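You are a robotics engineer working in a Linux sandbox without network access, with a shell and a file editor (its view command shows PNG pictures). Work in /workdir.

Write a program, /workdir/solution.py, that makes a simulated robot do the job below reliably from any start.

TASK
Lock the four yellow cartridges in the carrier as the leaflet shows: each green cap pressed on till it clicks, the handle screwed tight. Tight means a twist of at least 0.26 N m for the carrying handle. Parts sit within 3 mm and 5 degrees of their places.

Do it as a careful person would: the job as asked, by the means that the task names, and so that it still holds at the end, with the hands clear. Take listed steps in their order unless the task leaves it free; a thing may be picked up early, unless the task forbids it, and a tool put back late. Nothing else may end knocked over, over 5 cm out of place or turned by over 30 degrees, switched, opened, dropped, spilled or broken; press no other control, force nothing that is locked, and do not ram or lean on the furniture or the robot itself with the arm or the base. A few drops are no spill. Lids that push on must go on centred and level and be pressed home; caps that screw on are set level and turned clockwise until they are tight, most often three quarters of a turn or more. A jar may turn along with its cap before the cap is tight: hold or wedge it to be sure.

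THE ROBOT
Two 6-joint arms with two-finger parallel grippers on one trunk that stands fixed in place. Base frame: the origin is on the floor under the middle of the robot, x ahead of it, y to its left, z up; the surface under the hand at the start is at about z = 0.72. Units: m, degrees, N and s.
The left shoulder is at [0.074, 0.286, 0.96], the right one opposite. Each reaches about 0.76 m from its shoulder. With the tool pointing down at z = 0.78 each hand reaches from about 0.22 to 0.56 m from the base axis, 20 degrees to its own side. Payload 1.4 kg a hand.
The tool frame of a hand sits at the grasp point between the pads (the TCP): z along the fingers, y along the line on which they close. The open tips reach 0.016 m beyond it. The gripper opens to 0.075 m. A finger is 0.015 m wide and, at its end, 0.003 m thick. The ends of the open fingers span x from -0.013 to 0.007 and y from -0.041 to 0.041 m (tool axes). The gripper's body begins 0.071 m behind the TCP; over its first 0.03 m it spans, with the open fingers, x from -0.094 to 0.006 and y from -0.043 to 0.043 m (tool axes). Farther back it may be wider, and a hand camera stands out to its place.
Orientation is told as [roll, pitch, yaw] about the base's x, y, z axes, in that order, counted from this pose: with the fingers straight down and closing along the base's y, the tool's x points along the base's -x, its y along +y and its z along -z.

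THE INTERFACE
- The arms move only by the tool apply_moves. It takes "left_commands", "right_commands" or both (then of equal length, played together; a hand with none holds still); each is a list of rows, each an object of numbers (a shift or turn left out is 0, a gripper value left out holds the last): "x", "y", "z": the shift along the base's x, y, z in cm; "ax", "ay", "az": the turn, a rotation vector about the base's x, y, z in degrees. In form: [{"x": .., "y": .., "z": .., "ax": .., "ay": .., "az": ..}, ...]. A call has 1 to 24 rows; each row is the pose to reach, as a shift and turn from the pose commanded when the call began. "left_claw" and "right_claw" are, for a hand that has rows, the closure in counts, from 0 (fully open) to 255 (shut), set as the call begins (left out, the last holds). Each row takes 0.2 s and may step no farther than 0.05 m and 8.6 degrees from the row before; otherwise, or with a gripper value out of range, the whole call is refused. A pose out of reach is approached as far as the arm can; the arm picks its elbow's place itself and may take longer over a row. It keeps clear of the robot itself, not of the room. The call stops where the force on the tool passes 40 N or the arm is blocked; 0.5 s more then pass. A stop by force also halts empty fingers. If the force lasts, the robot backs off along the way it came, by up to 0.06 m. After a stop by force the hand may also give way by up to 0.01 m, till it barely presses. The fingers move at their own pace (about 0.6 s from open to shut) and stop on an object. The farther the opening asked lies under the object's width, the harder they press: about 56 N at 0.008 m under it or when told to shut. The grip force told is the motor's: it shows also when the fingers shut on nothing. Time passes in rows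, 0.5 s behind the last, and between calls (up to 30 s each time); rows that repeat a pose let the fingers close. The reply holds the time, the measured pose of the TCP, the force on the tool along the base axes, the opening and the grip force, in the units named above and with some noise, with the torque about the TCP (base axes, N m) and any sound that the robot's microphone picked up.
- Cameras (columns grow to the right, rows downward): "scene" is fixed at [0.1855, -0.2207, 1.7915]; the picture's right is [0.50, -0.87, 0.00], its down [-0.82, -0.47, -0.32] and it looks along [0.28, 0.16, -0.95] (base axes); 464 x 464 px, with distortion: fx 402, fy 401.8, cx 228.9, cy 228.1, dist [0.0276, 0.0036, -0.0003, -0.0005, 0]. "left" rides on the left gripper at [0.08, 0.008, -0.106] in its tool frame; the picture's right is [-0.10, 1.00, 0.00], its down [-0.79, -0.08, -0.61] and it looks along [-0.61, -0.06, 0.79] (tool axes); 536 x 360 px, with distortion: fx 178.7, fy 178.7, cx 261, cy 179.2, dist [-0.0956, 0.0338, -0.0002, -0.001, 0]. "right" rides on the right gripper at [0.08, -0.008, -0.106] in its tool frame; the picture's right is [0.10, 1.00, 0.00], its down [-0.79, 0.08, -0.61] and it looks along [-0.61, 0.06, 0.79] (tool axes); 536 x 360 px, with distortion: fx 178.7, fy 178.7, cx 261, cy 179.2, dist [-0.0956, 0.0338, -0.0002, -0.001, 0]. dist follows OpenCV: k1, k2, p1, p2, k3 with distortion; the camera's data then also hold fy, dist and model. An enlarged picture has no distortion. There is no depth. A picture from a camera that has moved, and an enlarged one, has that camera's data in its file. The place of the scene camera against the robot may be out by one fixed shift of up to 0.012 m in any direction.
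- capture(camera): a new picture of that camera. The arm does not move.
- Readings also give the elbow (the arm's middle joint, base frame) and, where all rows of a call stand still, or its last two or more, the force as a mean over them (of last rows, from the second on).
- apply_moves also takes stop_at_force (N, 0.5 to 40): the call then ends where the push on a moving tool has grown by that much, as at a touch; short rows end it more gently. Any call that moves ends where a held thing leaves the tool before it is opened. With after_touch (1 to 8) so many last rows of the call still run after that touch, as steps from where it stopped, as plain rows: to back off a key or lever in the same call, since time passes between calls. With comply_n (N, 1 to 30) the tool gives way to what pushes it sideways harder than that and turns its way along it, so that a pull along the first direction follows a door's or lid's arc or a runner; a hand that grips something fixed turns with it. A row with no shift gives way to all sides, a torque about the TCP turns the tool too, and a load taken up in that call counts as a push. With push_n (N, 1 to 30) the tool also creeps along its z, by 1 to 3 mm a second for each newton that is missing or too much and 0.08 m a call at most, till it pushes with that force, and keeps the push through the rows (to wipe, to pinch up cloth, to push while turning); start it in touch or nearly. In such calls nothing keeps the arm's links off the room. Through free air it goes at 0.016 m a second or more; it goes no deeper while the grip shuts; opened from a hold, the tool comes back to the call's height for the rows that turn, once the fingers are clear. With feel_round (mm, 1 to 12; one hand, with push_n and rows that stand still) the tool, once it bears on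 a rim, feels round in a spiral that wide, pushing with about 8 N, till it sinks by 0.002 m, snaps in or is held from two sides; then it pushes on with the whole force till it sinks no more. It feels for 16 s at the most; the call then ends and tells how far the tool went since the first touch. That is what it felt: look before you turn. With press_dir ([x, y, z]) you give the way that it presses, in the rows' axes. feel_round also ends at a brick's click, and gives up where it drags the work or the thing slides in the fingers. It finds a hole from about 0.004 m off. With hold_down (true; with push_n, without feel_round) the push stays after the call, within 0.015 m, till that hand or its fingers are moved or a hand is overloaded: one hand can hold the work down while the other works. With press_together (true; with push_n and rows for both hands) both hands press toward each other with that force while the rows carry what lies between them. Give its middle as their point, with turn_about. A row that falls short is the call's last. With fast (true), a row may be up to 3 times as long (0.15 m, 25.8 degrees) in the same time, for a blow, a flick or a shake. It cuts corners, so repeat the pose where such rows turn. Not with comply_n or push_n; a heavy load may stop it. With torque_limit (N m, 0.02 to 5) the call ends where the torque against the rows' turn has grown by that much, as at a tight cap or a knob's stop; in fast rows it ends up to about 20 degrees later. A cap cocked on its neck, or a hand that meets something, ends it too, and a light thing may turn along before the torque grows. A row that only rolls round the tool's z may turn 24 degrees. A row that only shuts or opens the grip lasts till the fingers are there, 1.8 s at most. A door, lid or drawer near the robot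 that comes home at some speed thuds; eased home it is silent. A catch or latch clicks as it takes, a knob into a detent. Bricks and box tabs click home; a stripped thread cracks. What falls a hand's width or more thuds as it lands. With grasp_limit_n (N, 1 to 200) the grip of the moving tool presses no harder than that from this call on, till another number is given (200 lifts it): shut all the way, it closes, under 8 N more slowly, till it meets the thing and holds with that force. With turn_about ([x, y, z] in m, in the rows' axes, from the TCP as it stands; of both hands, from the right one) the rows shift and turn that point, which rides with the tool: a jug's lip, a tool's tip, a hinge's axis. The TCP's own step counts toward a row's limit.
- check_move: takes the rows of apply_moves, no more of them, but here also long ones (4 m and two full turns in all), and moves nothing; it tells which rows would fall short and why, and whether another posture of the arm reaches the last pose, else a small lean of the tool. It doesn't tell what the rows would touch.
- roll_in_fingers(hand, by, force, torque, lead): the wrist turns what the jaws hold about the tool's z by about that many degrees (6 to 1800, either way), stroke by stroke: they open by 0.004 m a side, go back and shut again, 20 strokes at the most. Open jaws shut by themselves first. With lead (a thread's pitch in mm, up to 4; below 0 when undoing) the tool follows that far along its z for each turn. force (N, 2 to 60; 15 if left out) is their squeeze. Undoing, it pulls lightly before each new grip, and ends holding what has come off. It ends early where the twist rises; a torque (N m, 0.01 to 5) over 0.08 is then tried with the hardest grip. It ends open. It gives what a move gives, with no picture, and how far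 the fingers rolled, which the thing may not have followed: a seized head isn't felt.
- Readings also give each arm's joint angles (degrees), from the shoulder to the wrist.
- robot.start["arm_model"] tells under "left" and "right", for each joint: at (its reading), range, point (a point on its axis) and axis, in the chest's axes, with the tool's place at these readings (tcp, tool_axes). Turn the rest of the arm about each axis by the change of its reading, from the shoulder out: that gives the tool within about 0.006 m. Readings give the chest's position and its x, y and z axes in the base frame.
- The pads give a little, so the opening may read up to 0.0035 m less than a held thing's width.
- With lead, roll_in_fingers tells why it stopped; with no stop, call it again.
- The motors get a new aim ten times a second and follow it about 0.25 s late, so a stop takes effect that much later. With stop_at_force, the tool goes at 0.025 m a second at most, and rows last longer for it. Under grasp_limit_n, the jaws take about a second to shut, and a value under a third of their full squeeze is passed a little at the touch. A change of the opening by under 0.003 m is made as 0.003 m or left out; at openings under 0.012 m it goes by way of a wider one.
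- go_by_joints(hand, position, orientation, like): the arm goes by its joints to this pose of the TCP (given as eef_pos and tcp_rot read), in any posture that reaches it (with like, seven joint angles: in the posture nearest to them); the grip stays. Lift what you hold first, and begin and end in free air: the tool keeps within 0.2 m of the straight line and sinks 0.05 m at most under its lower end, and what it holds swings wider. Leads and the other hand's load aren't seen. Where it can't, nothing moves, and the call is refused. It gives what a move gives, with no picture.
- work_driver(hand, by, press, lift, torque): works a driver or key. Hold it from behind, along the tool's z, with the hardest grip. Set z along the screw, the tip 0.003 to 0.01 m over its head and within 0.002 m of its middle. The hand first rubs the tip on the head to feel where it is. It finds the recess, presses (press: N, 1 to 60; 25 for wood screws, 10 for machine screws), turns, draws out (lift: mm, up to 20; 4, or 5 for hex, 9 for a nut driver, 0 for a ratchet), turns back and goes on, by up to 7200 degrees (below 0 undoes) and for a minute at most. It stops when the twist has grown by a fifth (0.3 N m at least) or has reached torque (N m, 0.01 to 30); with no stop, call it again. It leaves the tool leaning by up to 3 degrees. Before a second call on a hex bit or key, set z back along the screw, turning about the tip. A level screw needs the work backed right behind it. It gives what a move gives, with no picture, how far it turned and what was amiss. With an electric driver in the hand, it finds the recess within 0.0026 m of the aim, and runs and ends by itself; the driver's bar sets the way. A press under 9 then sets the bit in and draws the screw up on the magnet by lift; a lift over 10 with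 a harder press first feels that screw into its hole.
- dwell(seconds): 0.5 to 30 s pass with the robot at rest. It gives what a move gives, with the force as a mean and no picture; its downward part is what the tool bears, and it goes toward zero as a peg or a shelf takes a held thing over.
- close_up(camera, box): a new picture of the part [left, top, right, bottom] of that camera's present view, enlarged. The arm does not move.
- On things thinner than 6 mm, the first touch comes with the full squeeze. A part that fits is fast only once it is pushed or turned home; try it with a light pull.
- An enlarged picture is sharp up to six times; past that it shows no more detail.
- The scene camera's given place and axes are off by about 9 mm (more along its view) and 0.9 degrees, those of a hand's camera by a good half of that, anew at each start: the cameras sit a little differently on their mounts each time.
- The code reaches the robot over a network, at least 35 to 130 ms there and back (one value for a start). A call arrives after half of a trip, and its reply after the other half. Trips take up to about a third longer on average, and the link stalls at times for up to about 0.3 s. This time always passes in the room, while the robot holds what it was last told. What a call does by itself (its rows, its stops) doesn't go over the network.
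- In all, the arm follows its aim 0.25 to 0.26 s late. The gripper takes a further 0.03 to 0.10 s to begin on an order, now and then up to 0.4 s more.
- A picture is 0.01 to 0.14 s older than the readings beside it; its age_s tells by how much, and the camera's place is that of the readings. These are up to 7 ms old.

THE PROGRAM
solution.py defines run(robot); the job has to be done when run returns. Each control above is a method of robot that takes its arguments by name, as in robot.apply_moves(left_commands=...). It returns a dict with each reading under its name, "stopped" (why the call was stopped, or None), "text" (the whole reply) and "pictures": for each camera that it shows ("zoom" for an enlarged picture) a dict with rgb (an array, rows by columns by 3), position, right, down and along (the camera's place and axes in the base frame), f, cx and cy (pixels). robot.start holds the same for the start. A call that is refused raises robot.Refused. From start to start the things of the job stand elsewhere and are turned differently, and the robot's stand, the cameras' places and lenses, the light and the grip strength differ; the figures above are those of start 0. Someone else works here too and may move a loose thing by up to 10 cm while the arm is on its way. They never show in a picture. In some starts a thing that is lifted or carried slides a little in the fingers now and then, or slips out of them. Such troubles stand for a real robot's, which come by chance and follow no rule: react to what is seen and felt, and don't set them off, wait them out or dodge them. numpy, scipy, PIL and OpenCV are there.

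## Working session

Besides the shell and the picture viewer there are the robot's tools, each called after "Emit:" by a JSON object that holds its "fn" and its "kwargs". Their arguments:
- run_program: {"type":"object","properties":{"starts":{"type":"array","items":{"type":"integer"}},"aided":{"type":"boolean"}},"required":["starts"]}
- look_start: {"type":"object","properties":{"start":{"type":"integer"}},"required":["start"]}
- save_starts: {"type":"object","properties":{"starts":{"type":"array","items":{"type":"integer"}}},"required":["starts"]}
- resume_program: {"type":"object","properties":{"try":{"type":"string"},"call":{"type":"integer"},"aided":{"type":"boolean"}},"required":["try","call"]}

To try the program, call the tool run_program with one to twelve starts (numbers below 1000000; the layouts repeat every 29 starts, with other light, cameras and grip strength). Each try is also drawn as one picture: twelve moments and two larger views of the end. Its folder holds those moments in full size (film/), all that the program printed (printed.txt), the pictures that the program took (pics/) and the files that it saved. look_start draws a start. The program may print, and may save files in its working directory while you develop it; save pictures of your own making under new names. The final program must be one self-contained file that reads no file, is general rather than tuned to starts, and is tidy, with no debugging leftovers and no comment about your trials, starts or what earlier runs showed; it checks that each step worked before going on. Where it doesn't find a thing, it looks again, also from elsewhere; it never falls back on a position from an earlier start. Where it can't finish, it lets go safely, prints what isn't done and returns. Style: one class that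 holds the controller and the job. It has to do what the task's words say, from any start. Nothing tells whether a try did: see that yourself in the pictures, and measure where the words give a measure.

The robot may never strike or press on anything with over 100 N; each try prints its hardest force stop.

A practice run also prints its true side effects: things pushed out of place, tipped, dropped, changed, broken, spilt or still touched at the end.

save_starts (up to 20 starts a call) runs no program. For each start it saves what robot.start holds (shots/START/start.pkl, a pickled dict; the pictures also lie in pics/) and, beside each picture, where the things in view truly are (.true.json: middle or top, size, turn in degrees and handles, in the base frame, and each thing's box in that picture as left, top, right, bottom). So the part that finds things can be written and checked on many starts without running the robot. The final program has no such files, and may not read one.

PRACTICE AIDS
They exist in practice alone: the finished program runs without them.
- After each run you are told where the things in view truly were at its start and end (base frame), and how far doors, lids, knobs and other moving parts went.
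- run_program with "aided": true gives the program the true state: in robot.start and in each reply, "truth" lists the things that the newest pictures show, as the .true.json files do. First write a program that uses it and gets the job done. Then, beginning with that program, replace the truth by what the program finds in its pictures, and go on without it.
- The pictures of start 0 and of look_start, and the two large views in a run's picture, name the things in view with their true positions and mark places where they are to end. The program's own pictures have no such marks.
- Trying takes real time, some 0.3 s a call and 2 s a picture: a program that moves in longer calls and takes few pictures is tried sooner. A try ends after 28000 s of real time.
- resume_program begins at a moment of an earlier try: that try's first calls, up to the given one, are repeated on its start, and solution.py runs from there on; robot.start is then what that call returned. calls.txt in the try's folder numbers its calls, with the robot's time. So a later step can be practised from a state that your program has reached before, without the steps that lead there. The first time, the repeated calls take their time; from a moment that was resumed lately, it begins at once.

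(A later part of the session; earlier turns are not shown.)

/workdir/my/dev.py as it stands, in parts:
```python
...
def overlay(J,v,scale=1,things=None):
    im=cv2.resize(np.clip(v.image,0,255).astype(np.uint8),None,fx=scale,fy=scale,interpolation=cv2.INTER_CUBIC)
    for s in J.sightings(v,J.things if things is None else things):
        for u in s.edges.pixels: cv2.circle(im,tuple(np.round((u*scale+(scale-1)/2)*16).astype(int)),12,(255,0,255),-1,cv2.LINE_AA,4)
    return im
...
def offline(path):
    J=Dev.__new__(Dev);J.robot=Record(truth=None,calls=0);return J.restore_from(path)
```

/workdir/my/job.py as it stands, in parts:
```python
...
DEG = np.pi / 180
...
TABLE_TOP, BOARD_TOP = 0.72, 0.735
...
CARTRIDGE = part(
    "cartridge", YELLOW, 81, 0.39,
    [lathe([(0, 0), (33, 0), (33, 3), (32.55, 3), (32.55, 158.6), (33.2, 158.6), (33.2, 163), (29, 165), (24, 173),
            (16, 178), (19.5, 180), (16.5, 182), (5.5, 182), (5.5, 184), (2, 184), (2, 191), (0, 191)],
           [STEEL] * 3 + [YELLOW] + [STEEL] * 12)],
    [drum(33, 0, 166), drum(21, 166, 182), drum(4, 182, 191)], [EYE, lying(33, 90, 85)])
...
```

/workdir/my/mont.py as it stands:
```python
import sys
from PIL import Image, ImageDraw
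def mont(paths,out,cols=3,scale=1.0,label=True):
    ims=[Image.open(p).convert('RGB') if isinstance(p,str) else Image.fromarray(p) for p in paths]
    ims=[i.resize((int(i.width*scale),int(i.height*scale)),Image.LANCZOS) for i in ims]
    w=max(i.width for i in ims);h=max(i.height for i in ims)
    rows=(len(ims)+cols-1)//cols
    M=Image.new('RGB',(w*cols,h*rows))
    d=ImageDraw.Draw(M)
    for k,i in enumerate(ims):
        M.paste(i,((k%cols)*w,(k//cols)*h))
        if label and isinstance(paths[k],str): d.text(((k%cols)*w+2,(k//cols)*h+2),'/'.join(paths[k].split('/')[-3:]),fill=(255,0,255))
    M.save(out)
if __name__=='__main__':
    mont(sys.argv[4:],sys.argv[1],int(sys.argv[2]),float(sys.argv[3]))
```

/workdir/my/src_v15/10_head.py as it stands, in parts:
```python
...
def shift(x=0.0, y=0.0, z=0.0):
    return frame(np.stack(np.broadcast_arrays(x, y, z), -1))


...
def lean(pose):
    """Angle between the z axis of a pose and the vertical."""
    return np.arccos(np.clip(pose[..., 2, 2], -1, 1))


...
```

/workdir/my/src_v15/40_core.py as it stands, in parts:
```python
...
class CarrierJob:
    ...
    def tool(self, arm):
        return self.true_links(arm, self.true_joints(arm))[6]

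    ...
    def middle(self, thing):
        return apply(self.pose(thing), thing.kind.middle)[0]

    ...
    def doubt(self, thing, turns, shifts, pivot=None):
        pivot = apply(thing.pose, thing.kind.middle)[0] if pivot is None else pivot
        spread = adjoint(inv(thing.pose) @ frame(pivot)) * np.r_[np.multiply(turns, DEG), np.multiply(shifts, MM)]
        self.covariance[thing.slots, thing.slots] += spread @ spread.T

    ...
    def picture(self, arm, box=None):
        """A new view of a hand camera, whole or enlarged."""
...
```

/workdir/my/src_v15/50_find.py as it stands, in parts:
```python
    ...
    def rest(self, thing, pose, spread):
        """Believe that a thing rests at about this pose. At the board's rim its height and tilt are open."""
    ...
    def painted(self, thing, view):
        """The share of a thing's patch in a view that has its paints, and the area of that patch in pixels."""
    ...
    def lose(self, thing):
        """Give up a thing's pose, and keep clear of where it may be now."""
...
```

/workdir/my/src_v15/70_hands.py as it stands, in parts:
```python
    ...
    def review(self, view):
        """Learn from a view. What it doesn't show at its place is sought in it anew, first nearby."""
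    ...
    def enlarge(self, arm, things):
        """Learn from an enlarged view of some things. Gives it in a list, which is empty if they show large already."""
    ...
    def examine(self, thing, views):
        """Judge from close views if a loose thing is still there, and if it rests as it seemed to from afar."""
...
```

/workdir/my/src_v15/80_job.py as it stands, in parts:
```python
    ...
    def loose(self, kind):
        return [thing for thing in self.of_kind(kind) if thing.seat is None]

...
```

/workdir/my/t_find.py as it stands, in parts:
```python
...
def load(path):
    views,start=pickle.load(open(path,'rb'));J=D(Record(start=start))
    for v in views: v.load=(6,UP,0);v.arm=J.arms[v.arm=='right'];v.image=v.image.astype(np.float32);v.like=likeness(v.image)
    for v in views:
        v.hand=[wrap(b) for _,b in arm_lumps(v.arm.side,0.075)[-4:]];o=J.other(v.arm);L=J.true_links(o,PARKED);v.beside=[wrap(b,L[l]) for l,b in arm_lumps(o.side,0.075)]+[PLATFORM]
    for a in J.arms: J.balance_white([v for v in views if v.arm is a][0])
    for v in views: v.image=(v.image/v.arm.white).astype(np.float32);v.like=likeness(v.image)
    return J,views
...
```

```bash
cd /workdir; cp my/final_053.py solution.py; paste <(head -60 runs/053_start368/calls.txt) <(head -60 runs/054_start368/calls.txt) | sed -n '1,60p' | awk 'NR%4==0'; cat my/dev.py; cat my/src/60_move.py
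```

```text
4 2.7 s apply_moves	4 2.7 s apply_moves
8 11.5 s apply_moves	8 11.4 s apply_moves
12 18.4 s apply_moves	12 18.3 s apply_moves
16 26.0 s apply_moves	16 25.9 s apply_moves
20 32.4 s capture	20 32.4 s capture
24 39.3 s capture	24 39.2 s capture
28 67.5 s apply_moves	28 67.6 s apply_moves
32 73.6 s apply_moves	32 73.8 s apply_moves
36 91.8 s apply_moves	36 94.5 s apply_moves
40 95.9 s capture	40 98.7 s capture
44 120.4 s apply_moves	44 124.7 s apply_moves
48 125.2 s close_up	48 129.6 s close_up
52 127.9 s apply_moves	52 132.8 s apply_moves
56 130.8 s close_up	56 136.3 s close_up
60 136.6 s apply_moves	60 143.9 s apply_moves
from job import *
import job,pickle,time,os,sys
from mont import mont
np.set_printoptions(precision=1,suppress=True,linewidth=200)
NAMES={'carrier base':CARRIER,'yellow gas cartridge':CARTRIDGE,'yoke plate':YOKE,'green stem cap':CAP,'carrying handle':HANDLE}
KINDS={k.name:k for k in NAMES.values()}
CEN={'carrier':108,'cartridge':95.5,'yoke plate':13,'cap':9,'handle':24.5}
SKIP=('left_','right_','chest','text','pictures','time','truth','head pan')
def log(*a):
    with open('log.txt','a') as f: print(*a,file=f)
class Spy:
    quiet=False
    def __init__(s,r): s.r=r;s.start=r.start;s.Refused=r.Refused;s.calls=0;s.log=[];s.shots=[];s.truth=r.start.get('truth')
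    def __getattr__(s,n):
        f=getattr(s.r,n)
        def g(**k):
            s.calls+=1;o=f(**k);s.log.append((n,k,{a:b for a,b in o.items() if a not in('pictures','text')}))
            if o.get('pictures'): s.shots.append(o['pictures'])
            if o.get('truth'): s.truth=o['truth']
            x={a:b for a,b in o.items() if not a.startswith(SKIP) and b is not None and a!='taken' and 'joints allow' not in a and 'an f, cx' not in a}
            x={a:b for a,b in x.items() if not a.startswith(('stopped in','stops so'))}
            if s.quiet: x.pop('stopped',0)
            if x and n!='check_move': log(f'   !! #{s.calls}',x)
            return o
        return g
def overlay(J,v,scale=1,things=None):
    im=cv2.resize(np.clip(v.image,0,255).astype(np.uint8),None,fx=scale,fy=scale,interpolation=cv2.INTER_CUBIC)
    for s in J.sightings(v,J.things if things is None else things):
        for u in s.edges.pixels: cv2.circle(im,tuple(np.round((u*scale+(scale-1)/2)*16).astype(int)),12,(255,0,255),-1,cv2.LINE_AA,4)
    return im
class Dev(CarrierJob):
    most=8;pics=True;loud=True;keep=None
    def __init__(s,robot): super().__init__(Spy(robot))
    def err(s,t):
        """estimate minus truth, relative to the carrier, mm"""
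        T=s.robot.truth or [];c=apply(s.pose(t),np.array([0,0,CEN[t.kind.name]/1000]))[0]
        b=[o for o in T if o['name']=='carrier base']
        if b and not hasattr(s,'b0'): s.b0=np.array(b[0]['centre'])
        if b: s.b0=np.array(b[0]['centre'])
        o=[o for o in T if NAMES.get(o['name']) is t.kind]
        if not o or not hasattr(s,'b0'): return '?'
        c=c-apply(s.pose(s.carrier),np.array([0,0,.108]))[0]+s.b0
        o=min(o,key=lambda o:norm(c-o['centre']))
        return f"err{(c-o['centre'])*1000} true{(o['centre']-s.b0)*1000+[0,0,108-CEN[t.kind.name]]} tilt {lean(s.pose(t))/DEG:.1f}/{o['tilt']} yaw {o['yaw']}"
    def state(s,arm,tag='',goal=None):
        r=s.reply;n=arm.name;e='' if goal is None else f"miss{(s.tool(arm)-goal)[:3,3]*1000}"
        print(f"  #{s.robot.calls} t{r['time']:.0f} {tag} {e} F{np.array(r.get(n+'_mean force',r[n+'_ft_force']))} T{np.round(r[n+'_wrist_torque'],2).tolist()} w{arm.opening*1000:.1f} g{r[n+'_grasp_force']}")
    def true_of(s,t):
        c=apply(s.pose(t),np.array([0,0,CEN[t.kind.name]/1000]))[0]
        o=[o for o in s.robot.truth or [] if NAMES.get(o['name']) is t.kind]
        return min(o,key=lambda o:norm(c-o['centre'])) if o else None
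    def note(s,w,*a):
        n=f"#{s.robot.calls} t{s.reply['time']:.0f}" if hasattr(s,'reply') else ''
        if w=='look':
            arm,things,views=a
            if s.pics:
                for i,v in enumerate(views): cv2.imwrite(f'o{s.robot.calls-len(views)+i+1:04d}.jpg',overlay(s,v)[...,::-1])
            log(f'  {n} look',*[f"{t.kind.name} m{-1 if t.match is None else t.match:.2f} p{s.painted(t,views[0])[0]:.2f} {s.err(t)}"+(f" hand{t.pose[:3,3]*1000}" if t is arm.held else '') for t in things],*[f'BAD {t.kind.name} {t.match:.2f}/{t.shown:.0f}/p{s.painted(t,views[0])[0]:.2f}' for t in s.things if t.match is not None and t.match<0.45 and t not in things and t.on is None])
        elif w in('sink','sunk','press'):
            d=inv(frame(a[1][:3,3]))@s.pose(a[0].held);r=s.reply;m=a[0].name
            log(f"   {n} {w} at{d[:3,3]*1000} lean{d[:2,2]/DEG} F{np.array(r[m+'_ft_force'])}")
        elif w=='way':
            if a[0]<0 or norm(a[1][:3])>7*DEG: log(f"  {n} WAY gap {a[0]*1000:.1f} turn {norm(a[1][:3])/DEG:.1f} shift {norm(a[1][3:])*1000:.1f}")
        elif w=='at grasp': log(f"  {n} at grasp miss{(s.tool(a[0])-a[2])[:3,3]*1000}")
        elif w=='plan':
            p=a[0];log(f"{n} PLAN {p.thing.kind.name} at{s.middle(p.thing)*1000} {p.arm.name} cost {p.cost:.1f} w{p.width*1000:.0f} tilt {180-lean(p.grasp)/DEG:.0f} -> {'seat' if p.goal.seat is not None else 'stop'}{p.goal.pose[:3,3]*1000} lean {lean(p.goal.pose)/DEG:.0f}")
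        elif w=='seated': log(f"{n} SEATED {a[0].kind.name} {s.err(a[0])}");s.save(f'at{s.robot.calls:04d}')
        elif w in('stroke','tighten'):
            r=s.reply;m=a[0].name;log(f"  {n} {w} w{a[0].opening*1000:.1f} T{r[m+'_wrist_torque'][2]} F{r[m+'_ft_force']} {(a[2] or '')[:60]} {s.err(a[1])} car {[o['yaw'] for o in s.robot.truth or [] if 'base' in o['name']]}")
        elif w=='reconsider':
            if s.matched(a[0])>max(a[1]+.17,.5): log(f"  {n} RECONSIDERED {a[0].kind.name} {a[1]:.2f}->{s.matched(a[0]):.2f} {s.err(a[0])}")
        elif w=='ringed':
            if a[0].any(): log(f"     ringed seen {a[0].mean():.2f} px/mm {a[2]:.1f} q",np.round(np.quantile(a[1][a[0]>0],[.1,.25,.5,.75,.9]),3).tolist())
        elif w=='ends':
            v=a[1];pickle.dump((inv(s.camera(v)[0])@a[0].pose,v.image.astype(np.float16),v.focal,v.centre,v.distortion,s.uncovered(v,[]).astype(np.uint8),a[0].pose,s.true_of(a[0])),open(f'ends{s.robot.calls:04d}.pkl','wb'))
            cv2.imwrite(f'o{s.robot.calls:04d}.jpg',overlay(s,a[1])[...,::-1]);log(f"  {n} ENDS votes {a[2]:.2f} axis{a[0].pose[:2,2]} {s.err(a[0])}")
        elif w=='peck': log(f"  {n} PECK aim{a[0]*1000} touched{a[1]*1000} h{a[2]*1000:.1f}")
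        elif w=='rivals':
            if len(a[1])>1: log(f"  {n} rivals {a[0].kind.name}",[f'm{t.match:.2f} f{t.fill:.0f} ax{p[:2,2].round(1)}' for p,t in zip(a[1],a[2])])
        elif w=='gone': log(f"{n} GONE {a[0].kind.name} {a[0].match:.2f}/{a[0].shown:.0f} {s.err(a[0])}")
        elif w=='search':
            log(f"{n} SEARCH lost {[t.kind.name for t in s.lost]}");cv2.imwrite(f'o{s.robot.calls:04d}.jpg',overlay(s,a[0])[...,::-1])
        elif w=='setback': 
            log(f"{n} SETBACK",sys.exc_info()[1]);s.nset=getattr(s,'nset',0)+1
            if s.nset>s.most: raise SystemError('too many setbacks')
    def look(s,arm,*things):
        import io
        f=io.BytesIO();vs=[a.view for a in s.arms];idx=[(s.things+s.lost).index(t) for t in things]
        for a in s.arms: a.view=None
        s.dump(f)
        for a,v in zip(s.arms,vs): a.view=v
        s.robot.shots=[];views=super().look(arm,*things)
        if s.keep_looks:
            sh=[{k:{**p,'rgb':cv2.imencode('.png',p['rgb'])[1]} for k,p in x.items()} for x in s.robot.shots]
            pickle.dump((f.getvalue(),arm.name,idx,sh,s.robot.truth),open(f'look{s.robot.calls:04d}.pkl','wb'))
        return views
    keep_looks=True
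    def survey(s):
        super().survey();log('SURVEY',[t.kind.name for t in s.lost]);s.save(f'at{s.robot.calls:04d}')
    def save(s,name):
        s.dump(open(name+'.pkl','wb'));pickle.dump(s.robot.log,open('log.pkl','wb'));log('saved',name,'cpu',round(time.process_time()))
    def dump(s,f):
        s.at=s.robot.calls;d={k:v for k,v in s.__dict__.items() if k not in('robot','reply')}
        d['arms']=s.arms
        class P(pickle.Pickler):
            def persistent_id(_,o): return next((n for n,k in KINDS.items() if k is o),None) or next(((n,i) for n,k in KINDS.items() for i,x in enumerate(getattr(k,'seats',())) if x is o),None)
        P(f).dump(d);f.flush()
    def restore_from(s,path):
        class U(pickle.Unpickler):
            def persistent_load(_,n): return KINDS[n] if isinstance(n,str) else KINDS[n[0]].seats[n[1]]
        s.__dict__.update(U(open(path,'rb') if isinstance(path,str) else path).load());s.robot.calls=s.at
        for a in s.arms:
            for k,v in dict(lag=0,origin=None,mounts=[np.r_[np.array([-28.43,-31.32,91.79] if a.side>0 else [-30.57,-27.68,81.11])*DEG,.0795,.0078*a.side,-.1065]]*9).items(): a.__dict__.setdefault(k,v)
        s.__dict__.setdefault('failed',[]);s.__dict__.setdefault('daring',0)
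        s.__dict__.setdefault('random',np.random.default_rng(0));return s
def offline(path):
    J=Dev.__new__(Dev);J.robot=Record(truth=None,calls=0);return J.restore_from(path)
    # ------------------------------------------------------------ keeping clear

    def obstacles(self, skip=()):
        blocks = self.body + self.furniture + [box for thing in self.lost for box in thing.zone]
        for thing in self.things:
            if thing not in skip and thing.on not in self.arms:
                pose = self.pose(thing)
                blocks += [Record(half=box.half, corner=box.corner, at=pose @ box.at) for box in thing.kind.blocks]
        return blocks

    def clearance(self, arm, joints, blocks, opening=None, laden=False, other=None):
        """Least gap to the blocks, the other arm and the arm itself for each row of joint angles."""
        points, radii = self.balls(arm, joints, opening)
        beside, beside_radii = self.balls(self.other(arm), other)
        if laden and arm.held:
            skin = apply(self.true_links(arm, joints)[:, 6] @ arm.held.pose, arm.held.kind.skin)
            points, radii = np.concatenate([points, skin], 1), np.r_[radii, np.zeros(skin.shape[1])]
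        few = np.flatnonzero((radii > 0.02) | (np.arange(len(radii)) % 4 == 0))
        gaps = cdist(points[:, few].reshape(-1, 3), beside[::2]) - beside_radii[::2]
        apart = (gaps.min(1).reshape(len(joints), -1) - radii[few]).min(1) - 0.03
        hand = few[few >= 12]
        gaps = norm(points[:, hand, None] - points[:, None, :4], axis=3).min(2) - radii[hand] - radii[0]
        least = np.minimum(np.minimum(apart, gaps.min(1)), 0.06)
        x, y, z = (np.ascontiguousarray(points[..., i]) for i in range(3))
        for box in blocks:
            low, high = (box.at[:3, 3] + way * (np.abs(box.at[:3, :3]) @ box.half + 0.09) for way in (-1, 1))
            row, ball = np.nonzero((z < high[2]) & (x > low[0]) & (x < high[0]) & (y > low[1]) & (y < high[1]))
            if len(row):
                np.minimum.at(least, row, block_distance(box, apply(inv(box.at), points[row, ball])) - radii[ball])
        return least

    def trunk_gap(self, arm, joints, opening, push=0):
        """How much nearer to its trunk the robot would let a hand come; it goes by the pose that is commanded."""
        balls = np.vstack([balls for _, balls in arm_lumps(arm.side, opening)[3:]])
        joints = joints + weight_torques(joints, [(6, 0 * UP, push / 9.81)]) / JOINT_STIFFNESS
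        points = apply(self.commands(arm, joints), balls[:, :3])
        return (block_distance(self.body[0], apply(inv(self.body[0].at), points)) - balls[:, 3]).min(-1) - 5 * MM

    def room(self, arm, joints):
        return joint_room(joints - arm.errors[OFFSETS])

    def route(self, arm, goal, margin):
        """Corners in joint space of a way to the goal that keeps a margin, except near its ends. None if none is found.

        Two random trees grow from the ends, in turn by shifts of the tool and toward poses between the ends.
        """
        blocks, ends = self.obstacles(), np.array([self.true_joints(arm), goal])
        end_gaps, least_room = self.clearance(arm, ends, blocks, laden=True), min(0, self.room(arm, ends).min())

        def rays(starts, targets, longest=np.inf):
            """How far, as a share, each straight way is free."""
            lengths = norm((targets - starts) * JOINT_LEVERS, axis=1) + 1e-9
            count = int(min(lengths.max(), longest) / 0.014) + 2
            shares = np.minimum(1, longest / lengths)[:, None] * np.arange(count + 1) / count
            joints = (starts[:, None] + shares[:, 1:, None] * (targets - starts)[:, None]).reshape(-1, 6)
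            away = norm((joints[:, None] - ends) * JOINT_LEVERS, axis=2)
            wanted = np.minimum((end_gaps - 2 * MM + 3 * margin * away).min(1), margin)
            fine = self.clearance(arm, joints, blocks, laden=True) > wanted
            fine &= self.room(arm, joints) > least_room - DEG
            return shares[np.arange(len(starts)), fine.reshape(len(starts), -1).cumprod(1).sum(1)]

        def shortened(way):
            corners = [0]
            while corners[-1] < len(way) - 1:
                here = corners[-1]
                later = np.arange(len(way) - 1, here, -1)
                free = rays(way[[here] * len(later)], way[later]) == 1
                corners.append(later[(free | (later == here + 1)).argmax()])
            return way[corners]

        nodes, parents, trees, tried = ends, [None, None], np.array([0, 1]), set()
        for _ in range(25):
            ours, theirs = np.flatnonzero(trees == 0), np.flatnonzero(trees == 1)
            spans = cdist(nodes[ours] * JOINT_LEVERS, nodes[theirs] * JOINT_LEVERS)
            spans[[i in tried for i in ours]] += 0.3
            spans[:, [j in tried for j in theirs]] += 0.3
            pairs = np.unravel_index(np.argsort(spans, None)[:40:10], spans.shape)
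            pairs = np.c_[ours[pairs[0]], theirs[pairs[1]]]
            tried.update(pairs.ravel())
            for way in pairs[rays(*nodes[pairs.T]) == 1].tolist():
                while parents[way[0]] is not None:
                    way.insert(0, parents[way[0]])
                while parents[way[-1]] is not None:
                    way.append(parents[way[-1]])
                return shortened(nodes[way])
            for tree, members in enumerate((ours, theirs)):
                stops = between(*self.true_links(arm, ends)[:, 6], self.random.uniform(0, 1, 12))
                stops = turn(Z, self.random.normal(0, 0.4, 12)) @ twist(self.random.normal(0, 0.15, (12, 6))) @ stops
                stops[:, :3, 3] = self.random.uniform([0.2, -0.35, 0.85], [0.6, 0.35, 1.25], (12, 3))
                targets = self.solve(arm, stops)
                starts = members[cdist(targets * JOINT_LEVERS, nodes[members] * JOINT_LEVERS).argmin(1)]
                movers = np.r_[starts, starts[:4]]
                shifts = frame(self.random.normal([0, 0, 0.05], 0.05, (len(movers), 3)))
                targets = np.vstack([targets, self.solve(arm, shifts @ self.true_links(arm, nodes[movers])[:, 6])])
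                starts = np.r_[starts, movers]
                steps = rays(nodes[starts], targets, 0.12)[:, None] * (targets - nodes[starts])
                grown = norm(steps * JOINT_LEVERS, axis=1) > 0.02
                nodes = np.vstack([nodes, (nodes[starts] + steps)[grown]])
                parents += list(starts[grown])
                trees = np.r_[trees, np.full(grown.sum(), tree)]
        return None

    # ------------------------------------------------------------ moving

    def loaded(self, arm, joints):
        """Joint angles to command so that the soft joints, under their load, come to these readings."""
        return joints - weight_torques(joints, [arm.load]) / JOINT_STIFFNESS

    def command(self, arm, joints):
        joints = np.clip(self.loaded(arm, joints) + arm.lag, JOINT_LOW - JOINT_RESERVE, JOINT_HIGH + JOINT_RESERVE)
        return arm.shoulder @ link_poses(joints)[..., 6, :, :]

    def bear(self, arm, force, place=None):
        """From the next move on, carry a weight at a place in the tool frame; below zero, press down there."""
        arm.load = (6, arm.load[1] if place is None else place, force / 9.81)

    def commands(self, arm, joints):
        """Poses to command for true joint angles."""
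        sag = arm.errors[SOFTNESS] * weight_torques(joints, LINK_MASSES + [arm.load])
        return self.command(arm, joints - arm.errors[OFFSETS] - sag)

    def send(self, arm, joints, **options):
        return self.play(arm, self.commands(arm, joints), **options)

    def play(self, arm, commands, touching=False, step=0.048, **options):
        """Move through commanded poses. A hand that touches something may be stopped; gives the reason."""
        poses, before = [], arm.aim
        for pose in commands:
            way = untwist(inv(before) @ pose)
            parts = int(max(norm(way[:3]) / (8.2 * DEG), norm(way[3:]) / step)) + 1
            poses += list(between(before, pose, np.arange(1, parts + 1) / parts))
            before = pose
        for poses in np.array_split(np.array(poses), (len(poses) + 23) // 24):
            shifts = (poses[:, :3, 3] - arm.aim[:3, 3]) * 100
            turns = untwist(poses @ inv(arm.aim))[:, :3] / DEG
            rows = [dict(zip(("x", "y", "z", "ax", "ay", "az"), row)) for row in np.c_[shifts, turns].tolist()]
            self.read(self.robot.apply_moves(**{arm.name + "_commands": rows}, **options))
            stopped, barred = self.reply["stopped"], re.search(BARRED, self.reply["text"])
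            if barred and not stopped:
                stopped, last = "kept off the robot's own body", poses[int(barred[1]) - 1]
                arm.aim = between(last, arm.aim, min(1, float(barred[2]) / (norm((last - arm.aim)[:3, 3]) + 1e-6)))
            else:
                arm.aim = arm.reading if stopped else poses[-1]
            self.check_hold(arm)
            if stopped and not touching:
                raise RuntimeError(f"the {arm.name} arm was {stopped}")
            if stopped:
                return stopped
        if not touching:
            arm.lag = (joints_for(inv(arm.shoulder) @ arm.aim) - self.loaded(arm, arm.joints)).clip(-MOST_LAG, MOST_LAG)
        return None

    def check_hold(self, arm):
        if arm.held and arm.opening < 0.5 * arm.width:
            thing, arm.held = arm.held, None
            self.lose(thing)
            self.bear(arm, 0)
            raise RuntimeError(f"the {thing.kind.name} slipped out of the fingers")

    def fingers(self, arm, opening):
        closure = round(255 * (1 - np.clip(opening / FULL_OPENING, 0, 1)))
        self.read(self.robot.apply_moves(**{arm.name + "_commands": [{"x": 0.0}], arm.name + "_claw": closure}))

    def glide(self, arm, goal, step=0.015, **options):
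        """Go straight to a true pose of the tool."""
        start = self.tool(arm)
        way = untwist(inv(start) @ goal)
        rows = int(max(norm(way[3:]), 0.25 * norm(way[:3])) / step) + 1
        tools = between(start, goal, np.arange(1, rows + 1) / rows)
        return self.send(arm, self.solve(arm, tools), step=1.5 * step, **options)

    def settle(self, arm, goal, way=UP, within=0.7 * MM, tries=4):
        """Work the tool against the joints' friction onto the line through a pose along a way."""
        for _ in range(tries):
            miss = goal[:3, 3] - self.tool(arm)[:3, 3]
            if norm(np.cross(miss, way)) < within and abs(miss @ way) < 3 * within:
                break
            self.glide(arm, between(self.tool(arm), goal, 0.8))

    def travel(self, arm, goal):
        """Go to true joint angles on a free way, more slowly where it is narrow. False if there is none."""
        for margin in (0.022, 0.016, 0.01):
            corners = self.route(arm, goal, margin)
            if corners is not None:
                break
        else:
            return False
        line = np.vstack([np.linspace(a, b, int(norm((b - a) * JOINT_LEVERS) / 0.008) + 2)[1:]
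                          for a, b in zip(corners, corners[1:])])
        line = np.vstack([corners[0], line])
        tools = self.true_links(arm, line)[:, 6]
        steps = untwist(inv(tools[:-1]) @ tools[1:])
        lengths = np.maximum(norm(steps[:, 3:], axis=1), 0.33 * norm(steps[:, :3], axis=1))
        from_end = np.minimum(np.cumsum(lengths), np.cumsum(lengths[::-1])[::-1])
        gaps = self.clearance(arm, line[1:], self.obstacles(), laden=True)
        pace = np.clip(np.minimum(0.008 + 0.8 * gaps, 0.012 + 0.7 * from_end), 0.008, 0.035 if arm.held else 0.045)
        clock = np.r_[0, np.cumsum(lengths / pace)]
        ticks = np.linspace(0, clock[-1], int(clock[-1]) + 2)[1:]
        self.send(arm, np.column_stack([np.interp(ticks, clock, angles) for angles in line.T]))
        self.rebase(arm)
        return True

    def rebase(self, arm):
        """Reckon further commands from where a free arm has come to rest."""
        arm.lag = 0
        arm.aim = self.command(arm, arm.joints)

    def reach(self, arm, tool):
        return self.room(arm, self.solve(arm, tool)) > -3 * DEG and self.travel(arm, self.solve(arm, tool))

    def park(self, arm):
        way = PARKED - arm.joints
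        return np.abs(way).max() < 4 * DEG or self.travel(arm, self.true_joints(arm) + way)
```

```bash
cd /workdir/my; ls ../runs/054_start368/*.pkl | grep -v look | head -30; grep -n "SEATED\|PLAN\|SETBACK" ../runs/054_start368/log.txt | head -20; cat ../runs/053_start368/pics/260_left.json; cat ../runs/053_start368/pics/265_zoom.json; grep -n "^RIM\|BOARD_HALF\|^FAIR" src/*.py | head
```

```text
../runs/054_start368/at0026.pkl
../runs/054_start368/at0148.pkl
../runs/054_start368/at0190.pkl
../runs/054_start368/at0261.pkl
../runs/054_start368/at0322.pkl
../runs/054_start368/at0366.pkl
../runs/054_start368/at0394.pkl
../runs/054_start368/at0430.pkl
../runs/054_start368/at0462.pkl
../runs/054_start368/at0532.pkl
../runs/054_start368/at0564.pkl
../runs/054_start368/end.pkl
../runs/054_start368/ends0039.pkl
../runs/054_start368/ends0048.pkl
../runs/054_start368/ends0051.pkl
../runs/054_start368/ends0069.pkl
../runs/054_start368/ends0100.pkl
../runs/054_start368/ends0103.pkl
../runs/054_start368/ends0106.pkl
../runs/054_start368/ends0109.pkl
../runs/054_start368/ends0113.pkl
../runs/054_start368/ends0193.pkl
../runs/054_start368/ends0197.pkl
../runs/054_start368/ends0264.pkl
../runs/054_start368/ends0267.pkl
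../runs/054_start368/ends0369.pkl
../runs/054_start368/ends0373.pkl
../runs/054_start368/ends0399.pkl
../runs/054_start368/ends0404.pkl
../runs/054_start368/ends0434.pkl
7:#34 t74 PLAN cap at[181.6 -24.8 743.4] left cost 5.5 w23 tilt 10 -> stop[430. 345. 735.] lean 0
10:#39 t98 SETBACK the cap isn't where it was
15:#43 t104 PLAN cap at[182.1 -25.  743.4] right cost 5.9 w23 tilt 15 -> stop[ 340. -105.  735.] lean 0
29:#69 t152 PLAN handle at[479.5  43.1 747.8] right cost 8.2 w32 tilt 60 -> stop[ 451.1 -107.8  753.2] lean 103
45:#113 t214 PLAN cartridge at[368.6 170.8 816.9] left cost 0.1 w65 tilt 20 -> seat[391.8 -25.7 742.5] lean 0
62:#148 t262 SEATED cartridge err[ 1.1  0.1 -0.1] true[ 39.  -40.    7.5] tilt 0.0/0 yaw 164.0
64:#148 t262 PLAN cartridge at[389.4 432.9 816.3] left cost 0.3 w65 tilt 40 -> seat[391.1  53.8 742.6] lean 0
82:#190 t318 SEATED cartridge err[ 0.8  0.2 -1.1] true[39.  40.   8.5] tilt 0.0/0 yaw 57.0
84:#190 t318 PLAN cartridge at[416.7 251.1 767.5] left cost 5.7 w65 tilt 70 -> stop[445. 405. 735.] lean 0
96:#215 t365 PLAN cartridge at[446.1 407.6 816.1] left cost 0.1 w65 tilt 40 -> seat[310.3  52.8 742.6] lean 0
121:#261 t434 SEATED cartridge err[ 0.9 -0.1 -0.1] true[-41.   40.    7.5] tilt 0.0/0 yaw -50.0
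123:#261 t434 PLAN cartridge at[277.9 320.1 767.9] left cost 8.0 w65 tilt 70 -> stop[325. 315. 735.] lean 0
135:#286 t476 PLAN cartridge at[325.9 315.2 816.1] left cost 1.2 w65 tilt 10 -> seat[310.8 -27.3 742.7] lean 0
151:#322 t528 SEATED cartridge err[ 0.1 -1.1 -1.1] true[-40.  -39.    8.5] tilt 0.0/0 yaw 125.0
153:#322 t528 PLAN yoke plate at[ 381.5 -322.   753.6] right cost 1.0 w30 tilt 25 -> seat[350.8  12.9 915.3] lean 0
173:#366 t574 SEATED yoke plate err[-0.  1. -0.] true[  0.  -1. 180.] tilt 0.0/0 yaw -90.0
175:#366 t574 PLAN cap at[ 363.7 -148.4  743.3] right cost 1.7 w23 tilt 15 -> seat[310.6 -27.1 924.3] lean 0
190:#394 t614 SEATED cap err[-0. -1.  0.] true[-40. -39. 189.] tilt 0.0/0 yaw 60.0
192:#394 t614 PLAN cap at[ 279.6 -131.7  743.2] left cost 1.7 w23 tilt 15 -> seat[310.7  52.6 924.3] lean 0
207:#430 t659 SEATED cap err[ 0.7 -0.2 -0. ] true[-41.  40. 189.] tilt 0.0/0 yaw 169.0
{"position": [0.3372, 0.3988, 0.9526], "right": [-0.1629, 0.9817, 0.0989], "down": [0.1496, -0.0745, 0.9859], "along": [0.9753, 0.1754, -0.1347], "f": 178.7, "cx": 261.0, "cy": 179.2, "fy": 178.7, "dist": [-0.0956, 0.0338, -0.0002, -0.001, 0], "model": "radial", "age_s": 0.118}{"position": [0.3621, 0.5044, 0.9848], "right": [0.588, 0.8061, 0.0676], "down": [0.2738, -0.2768, 0.9211], "along": [0.7612, -0.5231, -0.3834], "f": 334.4, "cx": 320.9, "cy": 359.5, "age_s": 0.127}src/20_parts.py:6:RIM = 0.025  # so near the board's edge, a thing may rest on the board, on the table or on both
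src/20_parts.py:7:BOARD_MIDDLE, BOARD_HALF = np.array([-0.02, 0]), np.array([0.165, 0.44])  # seen from the carrier
src/20_parts.py:177:SURROUNDINGS = [block(1000, 1000, -100, -15), block(*BOARD_HALF / MM, -15, 0),  # table and board
src/20_parts.py:185:FAIR_MATCH = 0.45  # a thing counts as seen if this share of its outline is found
src/50_find.py:7:        return (BOARD_HALF - np.abs((places - self.board[:2, 3]) @ self.board[:2, :2])).min(-1)
```

```bash
cd /workdir/my; export OMP_NUM_THREADS=1; cat > tape.py <<'E'
from dev import *
import json,glob
class Tape:
    truth=None;calls=0
    def __init__(s,d): s.d=d;s.n=0;s.shots=[]
    def get(s,key):
        f=glob.glob(f'{s.d}/pics/{s.n:03d}_*.png')
        if not f or key not in f[0]: raise KeyError((s.n,key,f))
        j=json.load(open(f[0][:-3]+'json'));j['rgb']=cv2.imread(f[0])[...,::-1].copy();s.n+=1
        return {'pictures':{key:j}}
    def capture(s,camera): return s.get(camera)
    def close_up(s,camera,box): return s.get('zoom')
E
cat > t368.py <<'E'
from tape import *
J=offline('../runs/054_start368/at0190.pkl');T=Tape('../runs/053_start368');J.robot=T;J.reply={'time':0};J.keep_looks=False;J.pics=False
L,R=J.arms
for t in J.things: print(t.kind.name,J.middle(t)*1000,t.seat is not None)
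c=min(J.loose(CARTRIDGE),key=lambda t:norm(J.middle(t)[:2]-[.417,.251]))
J.rest(c,shift(.445,.405,BOARD_TOP),3);c.told=True
ims=[]
def lk(n,arm,zoom,opening=.075,ex=False):
    T.n=n;arm.opening=opening
    v=J.picture(arm);J.review(v);vs=[v]
    if zoom and c in J.things:
        try: vs+=J.enlarge(arm,[c])
        except KeyError: pass
    if ex and c in J.things: J.examine(c,vs)
    print(n,'lost' if c in J.lost else (J.middle(c)*1000,c.match,c.shown,round(J.painted(c,v)[0],2),lean(c.pose)/DEG),'tool',J.tool(arm)[:3,3]*1000, 'off',(J.tool(arm)-arm.reading)[:3,3]*1000)
    ims.append(overlay(J,v)[...,::-1])
lk(243,L,1,ex=True)
for n in (247,252):
    J.doubt(c,(0,0,2),(3,3,0));lk(n,L,1,ex=True)
J.lose(c)
lk(260,L,0,0);lk(261,R,0)
if c in J.things: J.doubt(c,(0,0,2),(3,3,0))
lk(264,L,1,ex=True);lk(266,L,0)
if c in J.things: J.doubt(c,(0,0,2),(3,3,0))
lk(270,L,1,ex=True);lk(277,L,1,ex=True)
cv2.imwrite('a.png',np.vstack([np.hstack(ims[i:i+3]) for i in range(0,9,3)]))
E
python3 t368.py
```

```text
carrier [351.3  13.7 755.3] False
cartridge [391.1  53.9 823.7] True
cartridge [391.1 -25.3 823.9] True
cartridge [416.7 251.1 767.5] False
cartridge [278.3 321.  767.9] False
yoke plate [ 381.6 -321.3  753.6] False
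cap [ 279.7 -131.   743.3] False
cap [210.7 108.2 743.3] False
cap [ 364.  -147.7  743.3] False
handle [ 431.1 -121.7  747.4] False
cap [ 338.8 -103.4  743.4] False
243 (array([446.6, 408.4, 816.1]), np.float64(0.8948194662480379), np.float64(127.39999999999998), np.float64(0.94), np.float64(0.11249375216625036)) tool [438.4 328.5 847.8] off [-4.  -6.4 -1.2]
247 (array([446.2, 409.1, 816.1]), np.float64(0.9098883572567784), np.float64(125.39999999999998), np.float64(0.96), np.float64(0.17318841095099083)) tool [393.9 394.1 938.9] off [-6.4 -8.7 -3.6]
252 (array([446.6, 408.2, 816.1]), np.float64(0.8940505297473511), np.float64(122.69999999999999), np.float64(0.96), np.float64(0.19447397881154918)) tool [425.9 403.4 900.3] off [-6.1 -8.7 -3.5]
260 (array([503. , 406.1, 786. ]), np.float64(0.5088339222614843), np.float64(56.59999999999998), np.float64(0.96), np.float64(0.03436970309426087)) tool [461.4 413.1 929.1] off [-5.7 -8.9 -3.8]
261 (array([503. , 406.1, 786. ]), np.float64(0.0), np.float64(31.199999999999996), np.float64(0.32), np.float64(0.034403410873185804)) tool [ 280.8 -306.3 1073.7] off [-4.7 -6.7 -0.7]
264 (array([503., 406., 786.]), np.float64(0.02859545836837679), np.float64(118.89999999999999), np.float64(0.61), np.float64(0.03428023920485288)) tool [455.9 425.7 929. ] off [-7.1 -9.2 -3. ]
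266 (array([503., 406., 786.]), np.float64(0.047328244274809174), np.float64(65.49999999999999), np.float64(0.61), np.float64(0.03473529104379019)) tool [455.9 425.7 928.9] off [-7.1 -9.2 -3.1]
270 (array([503., 406., 786.]), np.float64(0.061776061776061784), np.float64(129.49999999999997), np.float64(0.54), np.float64(0.0347352525357972)) tool [434.9 405.3 920.1] off [-4.7 -8.4 -2.6]
277 (array([503., 406., 786.]), np.float64(0.34040940106141016), np.float64(131.9), np.float64(0.74), np.float64(0.03473059759126354)) tool [444.9 427.  874.3] off [-4.5 -8.7 -2.8]
```

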